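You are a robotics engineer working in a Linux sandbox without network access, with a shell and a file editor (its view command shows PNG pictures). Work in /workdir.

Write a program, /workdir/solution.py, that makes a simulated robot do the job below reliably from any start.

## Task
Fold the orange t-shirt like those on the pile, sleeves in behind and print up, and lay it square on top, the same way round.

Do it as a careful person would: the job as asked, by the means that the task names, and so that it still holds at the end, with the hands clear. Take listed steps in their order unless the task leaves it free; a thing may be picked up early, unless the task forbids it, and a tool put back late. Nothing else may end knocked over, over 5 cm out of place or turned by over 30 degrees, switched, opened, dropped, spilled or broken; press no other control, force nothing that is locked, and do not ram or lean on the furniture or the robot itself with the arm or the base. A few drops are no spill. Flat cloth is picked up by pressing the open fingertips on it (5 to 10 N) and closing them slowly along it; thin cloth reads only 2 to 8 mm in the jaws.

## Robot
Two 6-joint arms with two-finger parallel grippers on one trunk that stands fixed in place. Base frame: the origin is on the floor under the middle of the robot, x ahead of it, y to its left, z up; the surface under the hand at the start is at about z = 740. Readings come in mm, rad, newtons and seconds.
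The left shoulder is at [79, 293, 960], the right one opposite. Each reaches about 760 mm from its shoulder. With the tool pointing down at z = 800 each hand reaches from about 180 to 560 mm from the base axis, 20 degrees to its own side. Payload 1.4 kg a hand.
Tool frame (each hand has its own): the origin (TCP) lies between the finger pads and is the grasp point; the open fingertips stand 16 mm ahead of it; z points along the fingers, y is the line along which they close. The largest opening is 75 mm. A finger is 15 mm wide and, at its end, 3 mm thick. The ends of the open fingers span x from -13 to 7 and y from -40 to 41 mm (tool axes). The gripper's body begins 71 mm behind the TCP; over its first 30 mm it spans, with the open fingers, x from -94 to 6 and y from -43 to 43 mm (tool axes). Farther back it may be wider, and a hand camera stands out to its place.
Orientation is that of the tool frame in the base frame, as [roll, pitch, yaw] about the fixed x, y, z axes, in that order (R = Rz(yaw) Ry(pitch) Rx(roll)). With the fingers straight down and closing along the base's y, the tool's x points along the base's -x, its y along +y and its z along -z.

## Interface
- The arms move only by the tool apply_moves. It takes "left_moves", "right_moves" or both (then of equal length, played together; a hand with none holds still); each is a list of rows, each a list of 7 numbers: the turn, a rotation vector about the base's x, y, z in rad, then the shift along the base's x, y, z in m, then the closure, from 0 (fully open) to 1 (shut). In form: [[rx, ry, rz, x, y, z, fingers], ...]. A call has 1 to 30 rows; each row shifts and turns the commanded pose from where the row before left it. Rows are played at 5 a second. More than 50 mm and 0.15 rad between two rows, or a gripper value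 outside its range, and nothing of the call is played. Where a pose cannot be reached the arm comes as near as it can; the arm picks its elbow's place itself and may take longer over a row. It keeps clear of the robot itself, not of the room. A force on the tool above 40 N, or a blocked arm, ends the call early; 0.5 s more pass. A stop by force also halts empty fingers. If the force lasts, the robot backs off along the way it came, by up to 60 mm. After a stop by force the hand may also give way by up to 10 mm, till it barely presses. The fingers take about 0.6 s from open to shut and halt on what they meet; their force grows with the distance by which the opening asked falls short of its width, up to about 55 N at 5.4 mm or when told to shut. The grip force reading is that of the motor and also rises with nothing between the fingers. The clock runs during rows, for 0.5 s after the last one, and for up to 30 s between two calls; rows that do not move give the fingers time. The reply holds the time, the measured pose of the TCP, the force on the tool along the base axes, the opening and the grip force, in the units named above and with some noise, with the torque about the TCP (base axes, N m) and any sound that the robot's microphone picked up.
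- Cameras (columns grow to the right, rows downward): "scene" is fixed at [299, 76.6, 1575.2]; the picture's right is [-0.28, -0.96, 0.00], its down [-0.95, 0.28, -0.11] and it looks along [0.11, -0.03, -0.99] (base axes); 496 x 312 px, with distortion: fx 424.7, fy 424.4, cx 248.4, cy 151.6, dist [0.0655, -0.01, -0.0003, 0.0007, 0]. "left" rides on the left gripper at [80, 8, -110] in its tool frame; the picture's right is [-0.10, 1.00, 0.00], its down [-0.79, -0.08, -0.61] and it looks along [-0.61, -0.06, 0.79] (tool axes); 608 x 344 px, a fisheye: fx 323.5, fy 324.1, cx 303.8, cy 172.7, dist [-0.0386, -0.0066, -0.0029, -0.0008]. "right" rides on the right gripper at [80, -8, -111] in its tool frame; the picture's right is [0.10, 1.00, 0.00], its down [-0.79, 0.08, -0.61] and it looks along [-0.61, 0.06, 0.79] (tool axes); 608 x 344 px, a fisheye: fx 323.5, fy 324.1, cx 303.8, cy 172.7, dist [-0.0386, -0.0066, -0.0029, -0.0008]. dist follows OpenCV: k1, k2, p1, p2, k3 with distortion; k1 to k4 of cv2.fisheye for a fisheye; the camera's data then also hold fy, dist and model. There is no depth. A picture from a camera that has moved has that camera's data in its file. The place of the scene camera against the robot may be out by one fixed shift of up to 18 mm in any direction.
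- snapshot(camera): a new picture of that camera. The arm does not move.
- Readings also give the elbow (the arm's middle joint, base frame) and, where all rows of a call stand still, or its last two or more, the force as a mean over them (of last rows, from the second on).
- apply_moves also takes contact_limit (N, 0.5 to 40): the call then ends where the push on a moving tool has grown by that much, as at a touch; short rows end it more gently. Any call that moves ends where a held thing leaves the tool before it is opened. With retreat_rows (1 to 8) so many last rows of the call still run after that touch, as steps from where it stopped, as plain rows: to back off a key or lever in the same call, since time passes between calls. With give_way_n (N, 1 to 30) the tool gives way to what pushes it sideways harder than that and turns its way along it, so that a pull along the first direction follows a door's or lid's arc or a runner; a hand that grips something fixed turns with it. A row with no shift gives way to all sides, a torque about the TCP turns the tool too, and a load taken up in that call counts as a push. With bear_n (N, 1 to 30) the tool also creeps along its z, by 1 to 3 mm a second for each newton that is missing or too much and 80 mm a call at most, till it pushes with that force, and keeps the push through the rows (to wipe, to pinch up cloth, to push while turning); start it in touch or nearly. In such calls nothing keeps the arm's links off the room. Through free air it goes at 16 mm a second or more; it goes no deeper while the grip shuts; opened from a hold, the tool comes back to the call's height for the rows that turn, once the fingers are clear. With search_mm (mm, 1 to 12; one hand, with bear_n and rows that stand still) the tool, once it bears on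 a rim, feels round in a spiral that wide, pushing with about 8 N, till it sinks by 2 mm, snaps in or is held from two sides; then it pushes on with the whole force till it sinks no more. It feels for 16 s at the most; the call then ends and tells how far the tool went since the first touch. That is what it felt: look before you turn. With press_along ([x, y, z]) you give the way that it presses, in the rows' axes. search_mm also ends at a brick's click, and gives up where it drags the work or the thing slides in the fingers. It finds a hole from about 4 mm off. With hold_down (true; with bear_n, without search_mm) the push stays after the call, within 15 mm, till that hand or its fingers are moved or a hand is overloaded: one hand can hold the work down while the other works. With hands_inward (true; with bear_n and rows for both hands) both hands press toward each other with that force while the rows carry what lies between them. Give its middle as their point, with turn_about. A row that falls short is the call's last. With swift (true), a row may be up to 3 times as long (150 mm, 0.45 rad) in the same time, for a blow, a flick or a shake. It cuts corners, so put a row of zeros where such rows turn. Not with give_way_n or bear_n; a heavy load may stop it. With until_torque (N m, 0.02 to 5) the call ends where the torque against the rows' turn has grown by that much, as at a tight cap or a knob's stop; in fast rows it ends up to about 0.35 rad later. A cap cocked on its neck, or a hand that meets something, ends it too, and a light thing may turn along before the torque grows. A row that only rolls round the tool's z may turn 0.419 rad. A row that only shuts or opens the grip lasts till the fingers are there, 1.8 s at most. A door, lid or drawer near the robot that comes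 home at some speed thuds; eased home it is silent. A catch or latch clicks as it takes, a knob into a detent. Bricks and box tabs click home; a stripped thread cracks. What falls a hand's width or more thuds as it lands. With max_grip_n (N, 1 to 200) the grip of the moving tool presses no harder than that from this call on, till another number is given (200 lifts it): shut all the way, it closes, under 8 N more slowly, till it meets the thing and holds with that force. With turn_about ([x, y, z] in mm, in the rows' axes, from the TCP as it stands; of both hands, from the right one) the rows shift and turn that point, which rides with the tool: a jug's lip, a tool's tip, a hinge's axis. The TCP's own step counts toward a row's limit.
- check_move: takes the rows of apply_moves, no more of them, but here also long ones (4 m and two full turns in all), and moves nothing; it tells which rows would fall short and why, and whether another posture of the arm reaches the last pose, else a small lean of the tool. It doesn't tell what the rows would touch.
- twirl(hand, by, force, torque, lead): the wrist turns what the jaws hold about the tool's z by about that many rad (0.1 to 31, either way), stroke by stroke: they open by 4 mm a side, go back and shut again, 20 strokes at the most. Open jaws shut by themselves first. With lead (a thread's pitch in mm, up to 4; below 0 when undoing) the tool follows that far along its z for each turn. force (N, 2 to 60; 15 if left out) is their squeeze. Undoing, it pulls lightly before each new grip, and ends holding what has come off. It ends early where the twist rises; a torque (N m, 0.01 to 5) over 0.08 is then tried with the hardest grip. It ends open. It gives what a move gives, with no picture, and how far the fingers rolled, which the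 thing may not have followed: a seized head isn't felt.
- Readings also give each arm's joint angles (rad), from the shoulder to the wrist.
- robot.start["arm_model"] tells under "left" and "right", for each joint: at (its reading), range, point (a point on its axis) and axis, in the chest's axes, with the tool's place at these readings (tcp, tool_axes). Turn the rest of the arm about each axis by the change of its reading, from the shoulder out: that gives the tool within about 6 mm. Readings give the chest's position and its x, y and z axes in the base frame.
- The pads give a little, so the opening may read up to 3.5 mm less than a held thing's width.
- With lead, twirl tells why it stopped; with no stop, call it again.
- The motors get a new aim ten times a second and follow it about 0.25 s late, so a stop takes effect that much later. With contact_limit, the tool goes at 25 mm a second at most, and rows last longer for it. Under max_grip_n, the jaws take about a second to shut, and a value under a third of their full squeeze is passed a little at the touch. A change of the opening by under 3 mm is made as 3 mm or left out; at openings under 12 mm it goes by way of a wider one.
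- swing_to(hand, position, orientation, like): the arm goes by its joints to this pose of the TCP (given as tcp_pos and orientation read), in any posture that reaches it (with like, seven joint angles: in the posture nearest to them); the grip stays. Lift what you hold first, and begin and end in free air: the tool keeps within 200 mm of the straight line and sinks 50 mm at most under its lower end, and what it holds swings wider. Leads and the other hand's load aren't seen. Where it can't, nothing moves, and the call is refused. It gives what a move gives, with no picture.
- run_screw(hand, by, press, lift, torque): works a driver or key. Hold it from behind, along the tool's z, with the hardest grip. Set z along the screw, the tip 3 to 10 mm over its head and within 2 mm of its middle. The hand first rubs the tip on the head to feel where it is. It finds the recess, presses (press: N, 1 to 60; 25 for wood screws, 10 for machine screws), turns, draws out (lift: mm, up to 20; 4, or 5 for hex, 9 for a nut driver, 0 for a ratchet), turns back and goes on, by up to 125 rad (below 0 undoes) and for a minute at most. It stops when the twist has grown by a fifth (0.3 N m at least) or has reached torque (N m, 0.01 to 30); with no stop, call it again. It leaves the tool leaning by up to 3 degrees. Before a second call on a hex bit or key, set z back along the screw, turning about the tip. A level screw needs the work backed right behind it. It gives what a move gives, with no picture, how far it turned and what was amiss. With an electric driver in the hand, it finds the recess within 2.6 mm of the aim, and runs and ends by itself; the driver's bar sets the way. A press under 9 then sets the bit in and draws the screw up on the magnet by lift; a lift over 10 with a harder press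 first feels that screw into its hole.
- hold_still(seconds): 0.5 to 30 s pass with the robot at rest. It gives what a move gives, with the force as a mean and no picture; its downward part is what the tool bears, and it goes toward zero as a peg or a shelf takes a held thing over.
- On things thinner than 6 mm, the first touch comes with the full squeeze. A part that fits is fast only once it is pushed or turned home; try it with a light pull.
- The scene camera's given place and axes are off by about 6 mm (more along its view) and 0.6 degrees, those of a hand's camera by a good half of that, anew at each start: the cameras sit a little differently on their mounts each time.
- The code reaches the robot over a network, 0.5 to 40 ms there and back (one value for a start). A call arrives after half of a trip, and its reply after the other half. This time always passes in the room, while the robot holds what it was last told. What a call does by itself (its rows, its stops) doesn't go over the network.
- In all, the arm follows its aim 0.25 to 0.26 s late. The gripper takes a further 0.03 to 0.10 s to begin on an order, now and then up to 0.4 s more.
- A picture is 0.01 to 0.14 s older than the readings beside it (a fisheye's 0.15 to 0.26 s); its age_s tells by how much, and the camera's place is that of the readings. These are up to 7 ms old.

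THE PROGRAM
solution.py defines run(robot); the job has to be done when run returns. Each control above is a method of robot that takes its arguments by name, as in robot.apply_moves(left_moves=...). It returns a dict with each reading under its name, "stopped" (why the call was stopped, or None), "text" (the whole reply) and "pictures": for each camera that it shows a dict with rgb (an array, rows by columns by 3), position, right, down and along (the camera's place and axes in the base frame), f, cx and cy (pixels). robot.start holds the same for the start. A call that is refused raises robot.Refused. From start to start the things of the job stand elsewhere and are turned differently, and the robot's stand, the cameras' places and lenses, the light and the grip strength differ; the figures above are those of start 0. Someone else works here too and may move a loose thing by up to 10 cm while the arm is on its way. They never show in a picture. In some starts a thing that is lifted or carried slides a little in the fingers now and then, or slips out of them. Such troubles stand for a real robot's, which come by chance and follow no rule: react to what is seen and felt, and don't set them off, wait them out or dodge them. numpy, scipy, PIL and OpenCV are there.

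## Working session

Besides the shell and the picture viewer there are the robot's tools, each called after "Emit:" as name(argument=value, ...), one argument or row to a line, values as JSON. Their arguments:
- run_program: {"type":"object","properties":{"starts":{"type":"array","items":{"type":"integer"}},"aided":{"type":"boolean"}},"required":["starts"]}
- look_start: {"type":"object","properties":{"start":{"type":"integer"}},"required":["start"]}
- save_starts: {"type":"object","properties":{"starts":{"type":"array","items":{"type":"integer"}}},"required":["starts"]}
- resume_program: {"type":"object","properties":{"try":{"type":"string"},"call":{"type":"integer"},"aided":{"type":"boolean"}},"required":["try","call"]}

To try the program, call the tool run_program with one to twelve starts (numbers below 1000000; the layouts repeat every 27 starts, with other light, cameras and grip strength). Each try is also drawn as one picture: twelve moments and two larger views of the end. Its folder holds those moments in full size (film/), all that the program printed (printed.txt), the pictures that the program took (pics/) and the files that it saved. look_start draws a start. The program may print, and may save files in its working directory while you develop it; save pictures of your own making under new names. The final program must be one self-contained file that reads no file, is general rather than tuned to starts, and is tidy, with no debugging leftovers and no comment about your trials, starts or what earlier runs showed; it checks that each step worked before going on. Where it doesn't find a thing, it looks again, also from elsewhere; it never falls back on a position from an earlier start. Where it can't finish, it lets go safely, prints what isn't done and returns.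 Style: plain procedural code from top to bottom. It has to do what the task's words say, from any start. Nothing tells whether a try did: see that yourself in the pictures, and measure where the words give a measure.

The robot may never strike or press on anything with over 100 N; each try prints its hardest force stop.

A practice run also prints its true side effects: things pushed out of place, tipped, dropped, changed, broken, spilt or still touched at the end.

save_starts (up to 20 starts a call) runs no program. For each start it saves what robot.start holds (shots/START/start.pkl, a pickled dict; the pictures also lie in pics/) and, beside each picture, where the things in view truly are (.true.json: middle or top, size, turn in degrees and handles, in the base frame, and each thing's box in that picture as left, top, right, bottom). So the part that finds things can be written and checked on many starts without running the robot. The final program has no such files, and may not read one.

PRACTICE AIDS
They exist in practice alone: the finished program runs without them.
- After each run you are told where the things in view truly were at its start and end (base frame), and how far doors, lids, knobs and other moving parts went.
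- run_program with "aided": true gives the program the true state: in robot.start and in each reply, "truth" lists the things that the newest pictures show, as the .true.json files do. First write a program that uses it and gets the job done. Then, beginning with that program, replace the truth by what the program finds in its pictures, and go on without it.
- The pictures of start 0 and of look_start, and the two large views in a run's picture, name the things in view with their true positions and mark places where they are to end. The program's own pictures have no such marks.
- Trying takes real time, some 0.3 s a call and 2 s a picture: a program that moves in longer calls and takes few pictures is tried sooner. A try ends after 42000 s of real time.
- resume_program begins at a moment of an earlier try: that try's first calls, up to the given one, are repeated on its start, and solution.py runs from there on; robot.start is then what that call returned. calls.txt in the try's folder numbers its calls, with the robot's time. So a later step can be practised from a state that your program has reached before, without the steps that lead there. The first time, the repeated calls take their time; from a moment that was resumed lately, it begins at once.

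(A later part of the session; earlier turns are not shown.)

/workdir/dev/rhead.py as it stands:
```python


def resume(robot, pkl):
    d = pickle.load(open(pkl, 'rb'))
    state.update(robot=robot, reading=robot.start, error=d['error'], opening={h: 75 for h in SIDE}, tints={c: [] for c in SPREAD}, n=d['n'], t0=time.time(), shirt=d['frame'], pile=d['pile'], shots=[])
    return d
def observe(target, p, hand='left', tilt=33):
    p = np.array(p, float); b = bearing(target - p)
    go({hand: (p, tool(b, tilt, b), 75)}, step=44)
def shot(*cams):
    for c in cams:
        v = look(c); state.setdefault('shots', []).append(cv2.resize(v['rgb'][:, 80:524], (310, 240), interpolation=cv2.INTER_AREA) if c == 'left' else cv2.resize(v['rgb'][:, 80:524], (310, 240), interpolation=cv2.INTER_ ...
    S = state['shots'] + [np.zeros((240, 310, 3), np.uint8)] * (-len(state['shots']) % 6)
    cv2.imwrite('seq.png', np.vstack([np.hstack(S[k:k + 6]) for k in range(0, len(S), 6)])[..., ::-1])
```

View /workdir/tmp/m2.png

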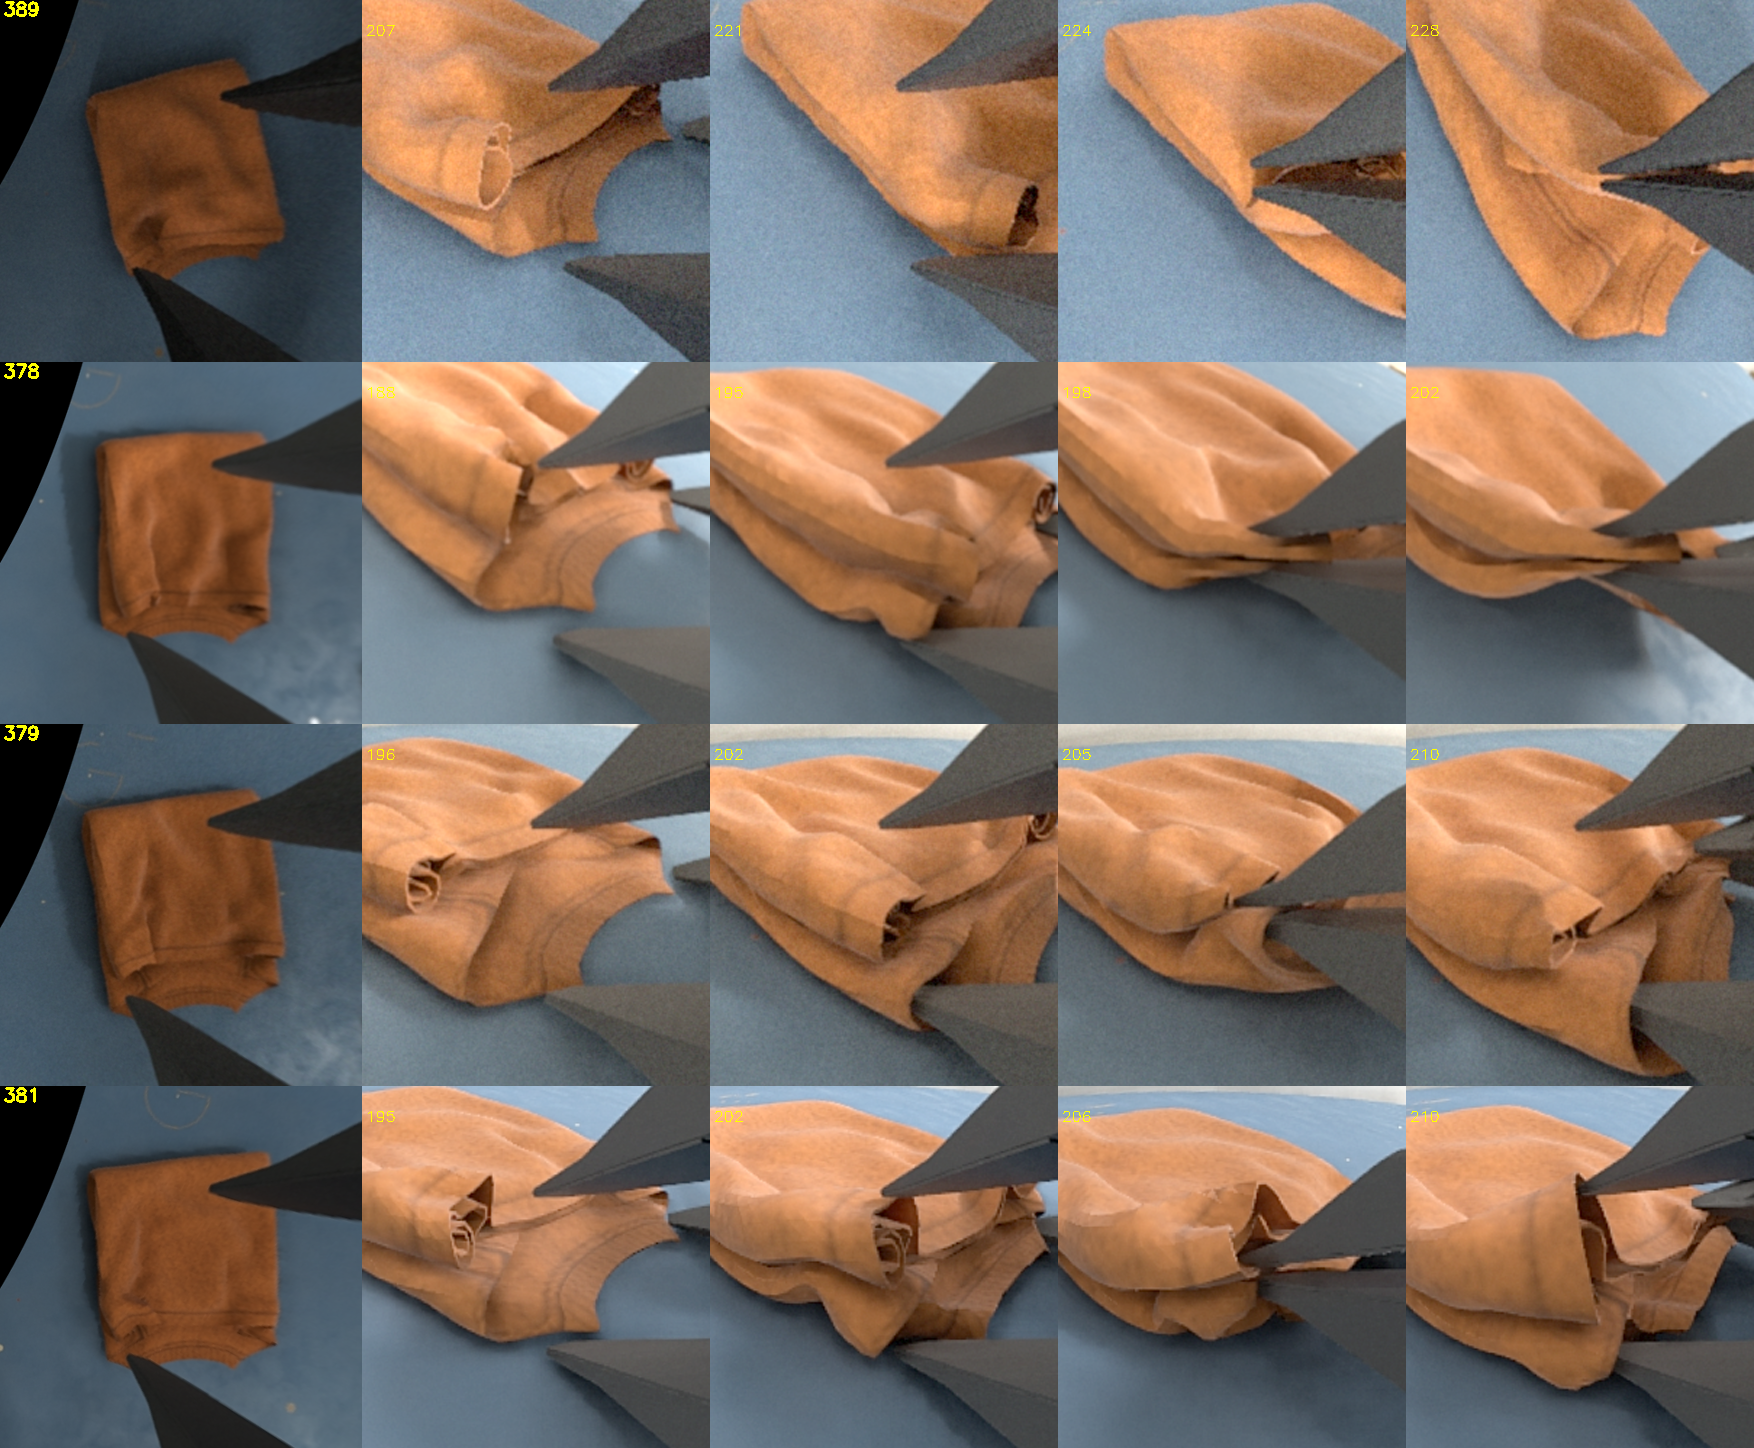

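View /workdir/tmp/m.png

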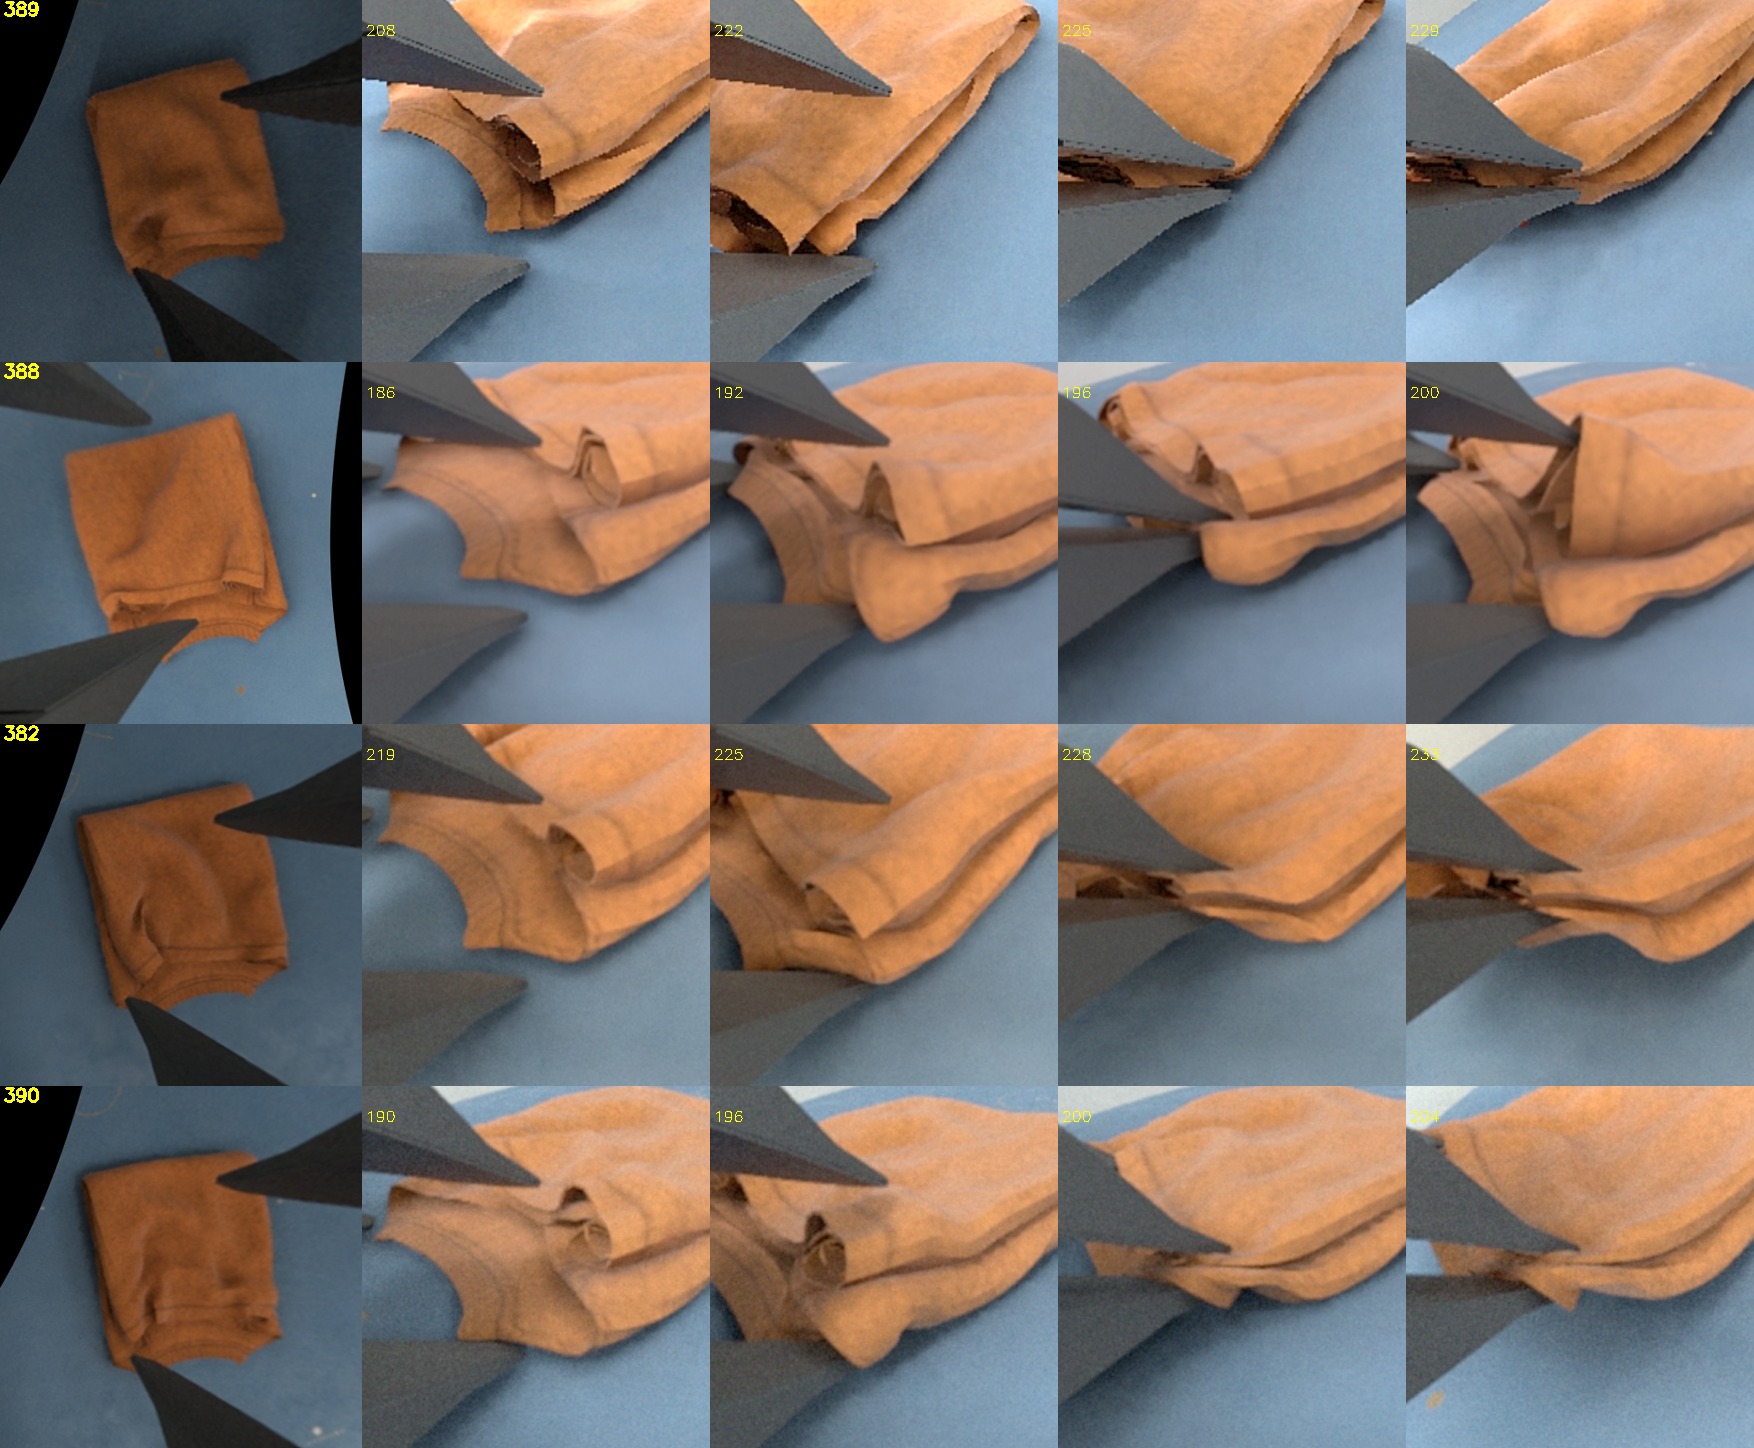

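```bash
cd /workdir/dev; wc -l core.py grasp.py main.py devtail.py devhead.py rhead.py; cat core.py
```

```text
  491 core.py
  238 grasp.py
  351 main.py
   18 devtail.py
   28 devhead.py
   14 rhead.py
 1140 total
import cv2
import numpy as np
from scipy import ndimage
from scipy.interpolate import BPoly
from scipy.optimize import least_squares
from scipy.spatial.transform import Rotation

SIDE = {'left': 1, 'right': -1}
HAND = {1: 'left', -1: 'right'}
UP = np.array([0., 0., 1.])
TIP = np.array([-3., 0., 16.])      # middle of the fingertips in the tool frame
TABLE = 740.
PILE_TOP = TABLE + 42
LENGTH, WIDTH = 229., 189.          # of a folded shirt
FLOWER = 83.                        # from a folded shirt's fold edge to the middle of its flower
SIDE_FOLD = 99.                     # from the shirt's middle to the line about which a side is turned in
HEM_FOLD = 364.                     # how far along the shirt its hem is carried
TOLERANCE = 25.
TABLE_TINT = np.array([-.24, 0, .16])   # logarithm of the table's red, green and blue over its green

# Heights of the foot and of the top of the cloth's edge.
FLAT, STRIP, PACKET, PILE = TABLE + np.array([(3, 3), (5, 12), (7, 23), (8, 32)])

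# Outlines of an open and of a folded shirt, as (along toward the collar, across from the middle).
HALF_SHIRT = np.array([(0, 167), (257, 167), (247, 205), (341, 257), (397, 167), (439, 72), (453, 55), (439, 22)], float)
HALF_FOLDED = np.array([(3, 45), (14, 82), (50, 88), (207, 91), (224, 48), (214, 14)], float)
SHIRT, FOLDED = (np.vstack([half * [1, -1], half[::-1]]) for half in (HALF_SHIRT, HALF_FOLDED))

# Expected size of the errors: camera shift and turn, then for an arm its six joint offsets and its shift.
SPREAD = {'scene': np.array([12, 12, 15, .6, .6, .6]),
          'left': np.array([2, 2, 2, .5, .4, .4, .6, .5, .8, 3, 2, 3, 20, 6, 6])}
SPREAD['right'] = SPREAD['left']

state = {}


class Trouble(Exception):
    """A step cannot be finished."""


# ---------------------------------------------------------------- geometry

def turn(axis, degrees):
    return cv2.Rodrigues(np.radians(degrees) * np.asarray(axis, float))[0]


def heading(degrees):
    return np.array([np.cos(np.radians(degrees)), np.sin(np.radians(degrees)), 0.])


def bearing(vector):
    return np.degrees(np.arctan2(vector[1], vector[0]))


def lean(axes, tilt, toward):
    """Tilt a tool so that its fingers point toward the given bearing."""
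    return turn(heading(toward - 90), tilt) @ axes


def tool(yaw=0., tilt=0., toward=0.):
    """Tool axes with the fingers down and the camera on the side opposite to yaw."""
    return lean(turn(UP, yaw) @ np.diag([-1., 1., -1.]), tilt, toward)


def place(frame, along, across, z=TABLE):
    """The point with these coordinates in a frame (x, y, yaw) on the table."""
    return np.array([frame[0], frame[1], z]) + along * heading(frame[2]) + across * heading(frame[2] + 90)


def within(frame, points):
    """The (along, across) coordinates of points in a frame."""
    return (np.asarray(points)[..., :2] - frame[:2]) @ turn(UP, frame[2])[:2, :2]


def box(length, width):
    return np.array([(0, -.5), (1, -.5), (1, .5), (0, .5)]) * [length, width]


def wrapped(degrees):
    return (degrees + 180) % 360 - 180


# ---------------------------------------------------------------- the arms

def arm_base(hand):
    return np.array([60., 300. * SIDE[hand], 960.])


def joints(hand, tip, axes):
    """A point on each joint's axis, and the axes, for a tool pose as the motors read it."""
    wrist = tip - axes @ (TIP + [44, 0, 166.3])
    base = arm_base(hand)
    out = heading(bearing(wrist - base))
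    across = np.cross(UP, out)
    link = axes[:, 2] - across * (axes[:, 2] @ across)
    link /= np.linalg.norm(link)
    shoulder, forearm_end = base + 20 * out, wrist - 74 * link
    span = np.linalg.norm(forearm_end - shoulder)
    line = (forearm_end - shoulder) / span
    part = (264 ** 2 - 252.2 ** 2 + span ** 2) / (2 * span)
    elbow = shoulder + part * line + np.sqrt(max(264 ** 2 - part ** 2, 0)) * np.cross(line, across)
    return (np.array([base, shoulder, elbow, forearm_end, wrist, wrist]),
            np.array([UP, across, across, across, np.cross(link, across), axes[:, 2]]))


def arm_error(posture, error):
    """The turn and shift that take what the motors read to where it truly is."""
    rotation, shift = np.eye(3), error[12:15]
    for point, axis, offset in zip(*posture, error[6:12]):
        step = turn(axis, offset)
        rotation, shift = rotation @ step, shift + rotation @ (point - step @ point)
    return rotation, shift


def read_pose(hand):
    axes = Rotation.from_euler('xyz', state['reading'][hand + '_orientation']).as_matrix()
    return np.array(state['reading'][hand + '_tcp_pos']) + axes @ TIP, axes


def pose(hand):
    """Where the fingertips truly are."""
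    tip, axes = read_pose(hand)
    rotation, shift = arm_error(joints(hand, tip, axes), state['error'][hand])
    return rotation @ tip + shift, rotation @ axes


def as_read(hand, tip, axes):
    """What the motors must read for the fingertips to be truly at this pose."""
    read = tip, axes
    for _ in range(2):
        rotation, shift = arm_error(joints(hand, *read), state['error'][hand])
        read = rotation.T @ (tip - shift), rotation.T @ axes
    return read


def in_reach(hand, tip, axes):
    points, directions = joints(hand, *as_read(hand, tip, axes))
    forearm, link = np.diff(points[2:5], axis=0)
    wrist_bend = np.degrees(np.arctan2(np.cross(link, forearm) @ directions[1], forearm @ link))
    return np.linalg.norm(points[3] - points[1]) < 494 and -98 < wrist_bend < 70


def wrist_roll(hand, tip, axes):
    return bearing(-joints(hand, *as_read(hand, tip, axes))[1][4] @ axes)


def within_roll(hand, tip, axes, limit=111):
    """The tool's axes, rolled back as far as the range of the wrist's last joint demands."""
    for _ in range(3):
        roll = wrist_roll(hand, tip, axes)
        axes = axes @ turn(UP, roll - np.clip(roll, -limit, limit))
    return axes


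def turn_between(hand, start, end):
    """The rotation vector from one pose to another, the way round that the wrist's last joint can follow."""
    spin = Rotation.from_matrix(end[1] @ start[1].T).as_rotvec()
    if abs(wrist_roll(hand, (start[0] + end[0]) / 2, cv2.Rodrigues(spin / 2)[0] @ start[1])) > 135:
        return spin * (1 - 2 * np.pi / np.linalg.norm(spin))
    return spin


def reaching(hand, tip, axes, toward=None):
    """The pose with the tool leaned just far enough to be in reach: first toward a bearing, then along the arm."""
    outward = bearing(tip - arm_base(hand))
    for tilt in range(80):
        first = 0 if toward is None else min(tilt, 32)
        leaned = within_roll(hand, tip, lean(lean(axes, first, toward or 0), tilt - first, outward))
        if in_reach(hand, tip, leaned):
            return tip, leaned
    return tip, lean(axes, 60, outward)


def free_yaw(hand, tip, yaw, limit=103):
    """The nearest yaw that the wrist's last joint allows at a place."""
    arm = bearing(tip - arm_base(hand))
    return arm + np.clip(yaw - arm, -limit, limit)


def move(ways, step=40., rows=1, **options):
    """Take each hand through its list of (tip, axes, opening); None keeps a value."""
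    at = {hand: (*pose(hand), state['opening'][hand]) for hand in ways}
    paths = {hand: [(*read_pose(hand), None)] for hand in ways}
    for goals in zip(*ways.values()):
        ends = {hand: tuple(old if new is None else new for old, new in zip(at[hand], goal))
                for hand, goal in zip(ways, goals)}
        turns = {hand: turn_between(hand, at[hand], ends[hand]) for hand in ways}
        count = int(np.ceil(max([rows] + [np.linalg.norm(ends[hand][0] - at[hand][0]) / step for hand in ways]
                                + [np.linalg.norm(t) / .125 for t in turns.values()])))
        for hand, (tip, axes, opening) in at.items():
            for k in np.arange(1, count + 1) / count:
                read = as_read(hand, tip + k * (ends[hand][0] - tip), cv2.Rodrigues(k * turns[hand])[0] @ axes)
                paths[hand].append((*read, opening + k * (ends[hand][2] - opening)))
        at = ends
    moves = {hand: [np.r_[Rotation.from_matrix(b[1] @ a[1].T).as_rotvec(),
                          (b[0] - b[1] @ TIP - a[0] + a[1] @ TIP) / 1000, np.clip(1 - b[2] / 75, 0, 1)].tolist()
                    for a, b in zip(path, path[1:])] for hand, path in paths.items()}
    for first in range(0, max(map(len, moves.values())), 30):
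        part = {hand: rows_of[first:first + 30] for hand, rows_of in moves.items()}
        state['reading'] = state['robot'].apply_moves(**{hand + '_moves': r for hand, r in part.items()}, **options)
        trace(at, part)  #DEV
        for hand, rows_of in part.items():
            state['opening'][hand] = 75 * (1 - rows_of[-1][6])
        if state['reading']['stopped'] and 'bear_n' not in options:
            raise Trouble(f"a move was stopped ({state['reading']['stopped']})")


def go(goals, **options):
    move({hand: [goal] for hand, goal in goals.items()}, **options)


def rest():
    state['reading'] = state['robot'].hold_still(seconds=.5)
    state['n'] += 1  #DEV


def park(hands=tuple(SIDE)):
    """Lift the hands and take them to their own sides, out of the scene camera's view."""
    ways = {}
    for hand in hands:
        tip, axes = pose(hand)
        above = np.array([max(tip[0], 280), tip[1], max(tip[2], 870)])
        ways[hand] = [(*reaching(hand, above, axes), None),
                      (np.array([280., 440. * SIDE[hand], 930.]), tool(20 * SIDE[hand]), 75)]
    move(ways, step=44)


def let_go():
    """Open the fingers where they are and take the hands away."""
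    for _ in range(3):
        try:
            go({hand: (None, None, max(state['opening'][hand], 30)) for hand in SIDE}, rows=3)
            return park()
        except Trouble as trouble:
            print('While letting go:', trouble)


# ---------------------------------------------------------------- seeing

def balanced(camera, rgb):
    """The picture without its camera's colour cast, judged by the table, which is the bluest thing in view."""
    pixels = cv2.blur(rgb, (5, 5))[::4, ::4].reshape(-1, 3) + 4.
    brightness = pixels.sum(1)
    tints = np.log(pixels / pixels[:, 1:2])[brightness >= min(150, np.median(brightness))]
    blueness = tints[:, 2] - tints[:, 0]
    state['tints'][camera].append(np.median(tints[blueness >= np.percentile(blueness, 85)], 0))
    return np.clip(rgb * np.exp(TABLE_TINT - np.median(state['tints'][camera], 0)), 0, 255).astype(np.uint8)


def colours(rgb):
    """The smoothed picture and its masks of orange cloth and of blue table."""
    image = cv2.GaussianBlur(rgb.astype(np.float32), (0, 0), .7) + 4
    red, green, blue = image.transpose(2, 0, 1)
    return image, (red > 1.3 * green) & (red > 1.6 * blue) & (red > 45), (blue > 1.2 * red) & (blue > 30)


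def cloth_edges(rgb):
    """Pixels where cloth meets table, to a fraction of a pixel, and the directions out of the cloth."""
    image, cloth, table = colours(rgb)
    cloth = cv2.morphologyEx(cloth.astype(np.uint8), cv2.MORPH_OPEN, np.ones((3, 3), np.uint8))
    contours = cv2.findContours(cloth, cv2.RETR_EXTERNAL, cv2.CHAIN_APPROX_NONE)[0]
    pixels = np.vstack([c[::3, 0] for c in contours if len(c) > 40] + [np.zeros((0, 2), int)])
    slope = np.gradient(cv2.GaussianBlur(cloth.astype(np.float32), (0, 0), 2))
    outward = -np.stack(slope[::-1], -1)[pixels[:, 1], pixels[:, 0]]
    outward /= np.linalg.norm(outward, axis=1, keepdims=True) + 1e-9
    steps = np.arange(-4, 9.1, .5)
    probes = (pixels[:, None] + steps[:, None] * outward[:, None]).transpose(2, 0, 1)[::-1]
    on_cloth, on_table, redness = (ndimage.map_coordinates(layer.astype(np.float32), probes, order=1)
                                   for layer in (cloth, table, image[..., 0] - image[..., 2]))
    beside, past_shadow = on_table[:, 16:19].min(1) > .5, on_table[:, -3:].min(1) > .5
    clean = (on_cloth[:, :3].min(1) > .5) & (on_cloth[:, 16:19].max(1) < .5) & (beside | past_shadow)
    redness = redness[:, :19]
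    inside, outside = redness[:, :3].mean(1, keepdims=True), redness[:, -3:].mean(1, keepdims=True)
    depth = np.clip((redness - outside) / np.maximum(inside - outside, 1), 0, 1).sum(1, keepdims=True)
    return (pixels + (steps[0] - .25 + depth / 2) * outward)[clean], outward[clean]


def rays(picture, pixels):
    """The directions of pixels in the camera's own axes."""
    if not len(pixels):
        return np.zeros((0, 3))
    matrix = np.array([[picture['f'], 0, picture['cx']], [0, picture['fy'], picture['cy']], [0, 0, 1.]])
    undistort = cv2.fisheye.undistortPoints if picture['model'] == 'fisheye' else cv2.undistortPoints
    flat = undistort(np.asarray(pixels, float).reshape(-1, 1, 2), matrix, np.array(picture['dist'], float))
    return np.c_[flat[:, 0], np.ones(len(flat))]


def look(camera):
    """Take a picture and note its cloth edges and the arm's posture."""
    reply = state['robot'].snapshot(camera=camera)
    state['n'] += 1; state['truth'] = reply.get('truth')  #DEV
    view = dict(reply['pictures'][camera], camera=camera)
    view['rgb'] = balanced(camera, view['rgb'])
    view['axes'] = np.array([view['right'], view['down'], view['along']]).T
    pixels, outward = cloth_edges(view['rgb'])
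    view['edge'], view['next'] = rays(view, pixels), rays(view, pixels + outward[:, ::-1] * [-1, 1])
    if camera in SIDE:
        view['posture'] = joints(camera, *read_pose(camera))
    return view


def camera_pose(view, errors=None):
    error = (errors or state['error'])[view['camera']]
    position, axes = view['position'] + view['axes'] @ error[:3], view['axes'] @ turn(error[3:6], 1)
    if view['camera'] in SIDE:
        rotation, shift = arm_error(view['posture'], error)
        position, axes = rotation @ position + shift, rotation @ axes
    return position, axes


def on_level(camera, directions, z):
    """Where a camera's rays meet the level plane at height z."""
    position, axes = camera
    directions = directions @ axes.T
    return position[:2] + directions[:, :2] * (z - position[2]) / np.minimum(directions[:, 2:], -.05)


def edge_heights(view, levels):
    """The height of each edge point: an edge that faces the camera shows its foot, any other its top."""
    camera = camera_pose(view)
    points, beside = (on_level(camera, view[name], levels[0]) for name in ('edge', 'next'))
    tangent, sight = beside - points, points - camera[0][:2]
    return np.where(tangent[:, :1] * sight[:, 1:] > tangent[:, 1:] * sight[:, :1], levels[1], levels[0])


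def edge_points(view, frame, levels):
    """A view's cloth edges and their outward normals in a frame, and how far each point can be trusted."""
    camera, z = camera_pose(view), edge_heights(view, levels)
    points, beside = (within(frame, on_level(camera, view[name], z)) for name in ('edge', 'next'))
    normals = (beside - points)[:, ::-1] * [-1, 1] / (np.linalg.norm(beside - points, axis=1, keepdims=True) + 1e-9)
    distance = np.hypot(np.linalg.norm(points - within(frame, camera[0]), axis=1), camera[0][2] - z[:, 0])
    trust = np.full(len(points), .7) if view['camera'] == 'scene' else (distance < 520) * 250 / np.maximum(distance, 200)
    return points, normals, trust


def seen_edges(views, frame, levels):
    """The trusted edge points of several views in a frame, and their normals."""
    points, normals, trust = map(np.concatenate, zip(*(edge_points(view, frame, levels) for view in views)))
    return points[trust > 0], normals[trust > 0]


def edge_offset(views, point, outward, levels, window=30, gate=35):
    """How far beyond a point, along the bearing outward, the cloth's edge is seen; None where there is none."""
    points, normals = seen_edges(views, np.r_[point[:2], outward], levels)
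    near = (abs(points[:, 0]) < 35) & (abs(points[:, 1]) < window) & (normals[:, 0] > .75)
    if near.sum() < 4:
        return None
    points, normals = points[near], normals[near]
    offset = np.median(points[:, 0] + points[:, 1] * np.median(normals[:, 1] / normals[:, 0]))
    return offset if abs(offset) < gate else None


def top_view(view, corner, shape, cell, z):
    """The picture redrawn as seen from straight above: rows along x, columns along y, black where unseen."""
    position, axes = camera_pose(view)
    grid = np.stack([*(np.indices(shape) * cell + np.reshape(corner, (2, 1, 1))), np.full(shape, z)], -1)
    local = ((grid - position) @ axes).reshape(-1, 1, 3)
    ahead = local[..., 2] > .45 * np.linalg.norm(local, axis=2)
    matrix = np.array([[view['f'], 0, view['cx']], [0, view['fy'], view['cy']], [0, 0, 1.]])
    project = cv2.fisheye.projectPoints if view['model'] == 'fisheye' else cv2.projectPoints
    pixels = project(local, np.zeros(3), np.zeros(3), matrix, np.array(view['dist'], float))[0]
    pixels = np.where(ahead[..., None], pixels, -9).reshape(*shape, 2).astype(np.float32)
    return cv2.remap(view['rgb'], pixels, None, cv2.INTER_LINEAR)


def match_outline(views, outline, guess, levels, reach=140, spin=40):
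    """The frame near a guess in which an outline covers most cloth and least table."""
    middle, cell = (outline.min(0) + outline.max(0)) / 2, 5.
    radius = int(np.linalg.norm(outline - middle, axis=1).max() / cell) + 7
    size = radius + int(reach / cell)
    corner = place(guess, *middle)[:2] - size * cell
    votes = np.zeros((2 * size + 1,) * 2, np.float32)
    for view in views:
        _, cloth, table = colours(top_view(view, corner, votes.shape, cell, np.mean(levels)))
        votes += cloth.astype(np.float32) - table
    best_score, best = 0, None
    for yaw in guess[2] + np.arange(-spin, spin + 1, 4):
        polygon = np.round((outline - middle) @ turn(UP, -yaw)[:2, :2] / cell + radius).astype(np.int32)
        mask = cv2.fillPoly(np.zeros((2 * radius + 1,) * 2, np.uint8), [polygon[:, ::-1]], 1)
        rim = cv2.dilate(mask, np.ones((11, 11), np.uint8)) - mask
        scores = cv2.matchTemplate(np.sign(votes), mask.astype(np.float32) - rim, cv2.TM_CCORR)
        _, score, _, (column, row) = cv2.minMaxLoc(scores)
        if score > max(best_score, .3 * mask.sum()):
            best_score, best = score, np.r_[corner + (np.array([row, column]) + radius) * cell, yaw]
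    if best is None:
        raise Trouble('the shirt was not found')
    return np.r_[place(best, *-middle)[:2], best[2]]


def nearest_sides(points, normals, outline):
    """For each edge point the nearest side of an outline that faces its way: distance, a point on it, its normal."""
    sides = np.roll(outline, -1, 0) - outline
    facing = np.c_[sides[:, 1], -sides[:, 0]] / np.linalg.norm(sides, axis=1, keepdims=True)
    offsets = points[:, None] - outline
    share = np.clip((offsets * sides).sum(2) / (sides * sides).sum(1), 0, 1)
    gaps = np.linalg.norm(offsets - share[..., None] * sides, axis=2) + 1000 * (normals @ facing.T < .8)
    nearest = gaps.argmin(1)
    return gaps.min(1), outline[nearest], facing[nearest]


def fit_outline(views, outline, frame, levels, calibrate=(), gates=(25, 12, 8)):
    """Refine an outline's frame, and the errors of the named cameras, on the edges seen.

    Also gives the share of the edge points near the outline that lie on it."""
    cuts = np.cumsum([3] + [len(SPREAD[name]) for name in calibrate])
    for gate in np.repeat(gates, 2):
        pairs, all_gaps = [], []
        for view in views:
            points, normals, trust = edge_points(view, frame, levels)
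            gaps, anchors, facing = nearest_sides(points, normals, outline)
            weight = trust * (gaps < gate) / np.hypot(1, 4 * gaps / gate)
            pairs.append((view, edge_heights(view, levels), anchors, facing, weight))
            all_gaps.append(gaps[trust > 0])

        def misfit(x):
            errors = dict(state['error'], **dict(zip(calibrate, np.split(x, cuts)[1:])))
            terms = [5 * errors[name] / SPREAD[name] for name in calibrate] + [.02 * (x[:3] - frame)]
            for view, z, anchors, facing, weight in pairs:
                points = within(x[:3], on_level(camera_pose(view, errors), view['edge'], z))
                terms.append(weight * ((points - anchors) * facing).sum(1))
            return np.concatenate(terms)

        x = least_squares(misfit, np.concatenate([frame] + [state['error'][name] for name in calibrate]), max_nfev=4).x
        frame = x[:3]
        state['error'].update(zip(calibrate, np.split(x, cuts)[1:]))
    gaps = np.concatenate(all_gaps)
    return frame, (gaps < 6).sum() / max((gaps < 40).sum(), 40)


def measure(views, frame, length, width, levels):
    """The frame, length and width of the folded cloth near a frame."""
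    frame = match_outline(views, box(length, width), frame, levels)
    for gates in ((50, 35), (25,)):
        frame = fit_outline(views, box(length, width), frame, levels, gates=gates)[0]
        middles = (length, 0), (length / 2, width / 2), (0, 0), (length / 2, -width / 2)
        far, left, near, right = (edge_offset(views, place(frame, *middle), frame[2] + 90 * k, levels, 70) or 0
                                  for k, middle in enumerate(middles))
        frame = np.r_[place(frame, -near, (left - right) / 2)[:2], frame[2]]
        length, width = length + far + near, width + left + right
    log('MEASURE', frame, round(length), round(width))  #DEV
    return frame, length, width


def find_print(view, near, reach=150, yaw=None):
    """The frame of the folded shirt that lies print up near a point, or None. Its lettering tells an unknown yaw."""
    corner, cell = near[:2] - 400, 2.5
    image, cloth, table = colours(top_view(view, corner, (320, 320), cell, near[2]))
    if not cloth.any():
        return None
    light = ~cloth & ~table & (image[..., 1] > 1.25 * np.median(image[cloth][:, 1]))
    holes, count = ndimage.label(ndimage.binary_fill_holes(cloth) & ~cloth)
    flowers = [corner + cell * np.argwhere(holes == k).mean(0) for k in range(1, count + 1)
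               if 2500 < light[holes == k].sum() * cell ** 2 < 9000]
    distances = [np.linalg.norm(flower - near[:2]) for flower in flowers]
    if min(distances, default=np.inf) > reach:
        return None
    flower = flowers[np.argmin(distances)]
    if yaw is None:
        letters = corner + cell * np.argwhere(light & ndimage.binary_dilation(cloth, iterations=3)) - flower
        letters = letters[abs(np.linalg.norm(letters, axis=1) - 82) < 24]
        yaw = bearing(-letters.mean(0)) if len(letters) > 30 else 0.
    return np.r_[flower - FLOWER * heading(yaw)[:2], yaw]


def look_at(hand, target, yaw, distance=400.):
    """Look down at a point with a hand's camera, from as near the given yaw as the arm allows."""
    toward = bearing(target - arm_base(hand))
    for swerve, tilt in ((swerve, tilt) for swerve in range(0, 130, 12) for tilt in range(0, 55, 3)):
        axes = lean(tool(free_yaw(hand, target, yaw + SIDE[hand] * swerve)), tilt, toward)
        tip = target + axes @ (np.array([-83, 0, 126.]) - distance * np.array([-.51, 0, .86]))
        if in_reach(hand, tip, axes) and tip[0] > 240:
            break
    go({hand: (tip, axes, 75)}, step=44)
    rest()
    return look(hand)


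def look_over(frame, along):
    """Views of a place on the shirt, by the nearer hand's camera and, with the hand away, by the scene camera."""
    target = place(frame, along, 0)
    hand = 'left' if target[1] > -40 else 'right'
    view = look_at(hand, target, frame[2] - 90 * SIDE[hand])
    park([hand])
    return [view, look('scene')]


def check_unmoved(before):
    """Make sure that the cloth lies where an earlier picture of the scene camera shows it."""
    (_, cloth, table), (_, cloth_now, table_now) = colours(before['rgb']), colours(look('scene')['rgb'])
    if min(ndimage.binary_erosion(change).sum() for change in (cloth & table_now, table & cloth_now)) > 40:
        raise Trouble('the cloth has been moved')
```

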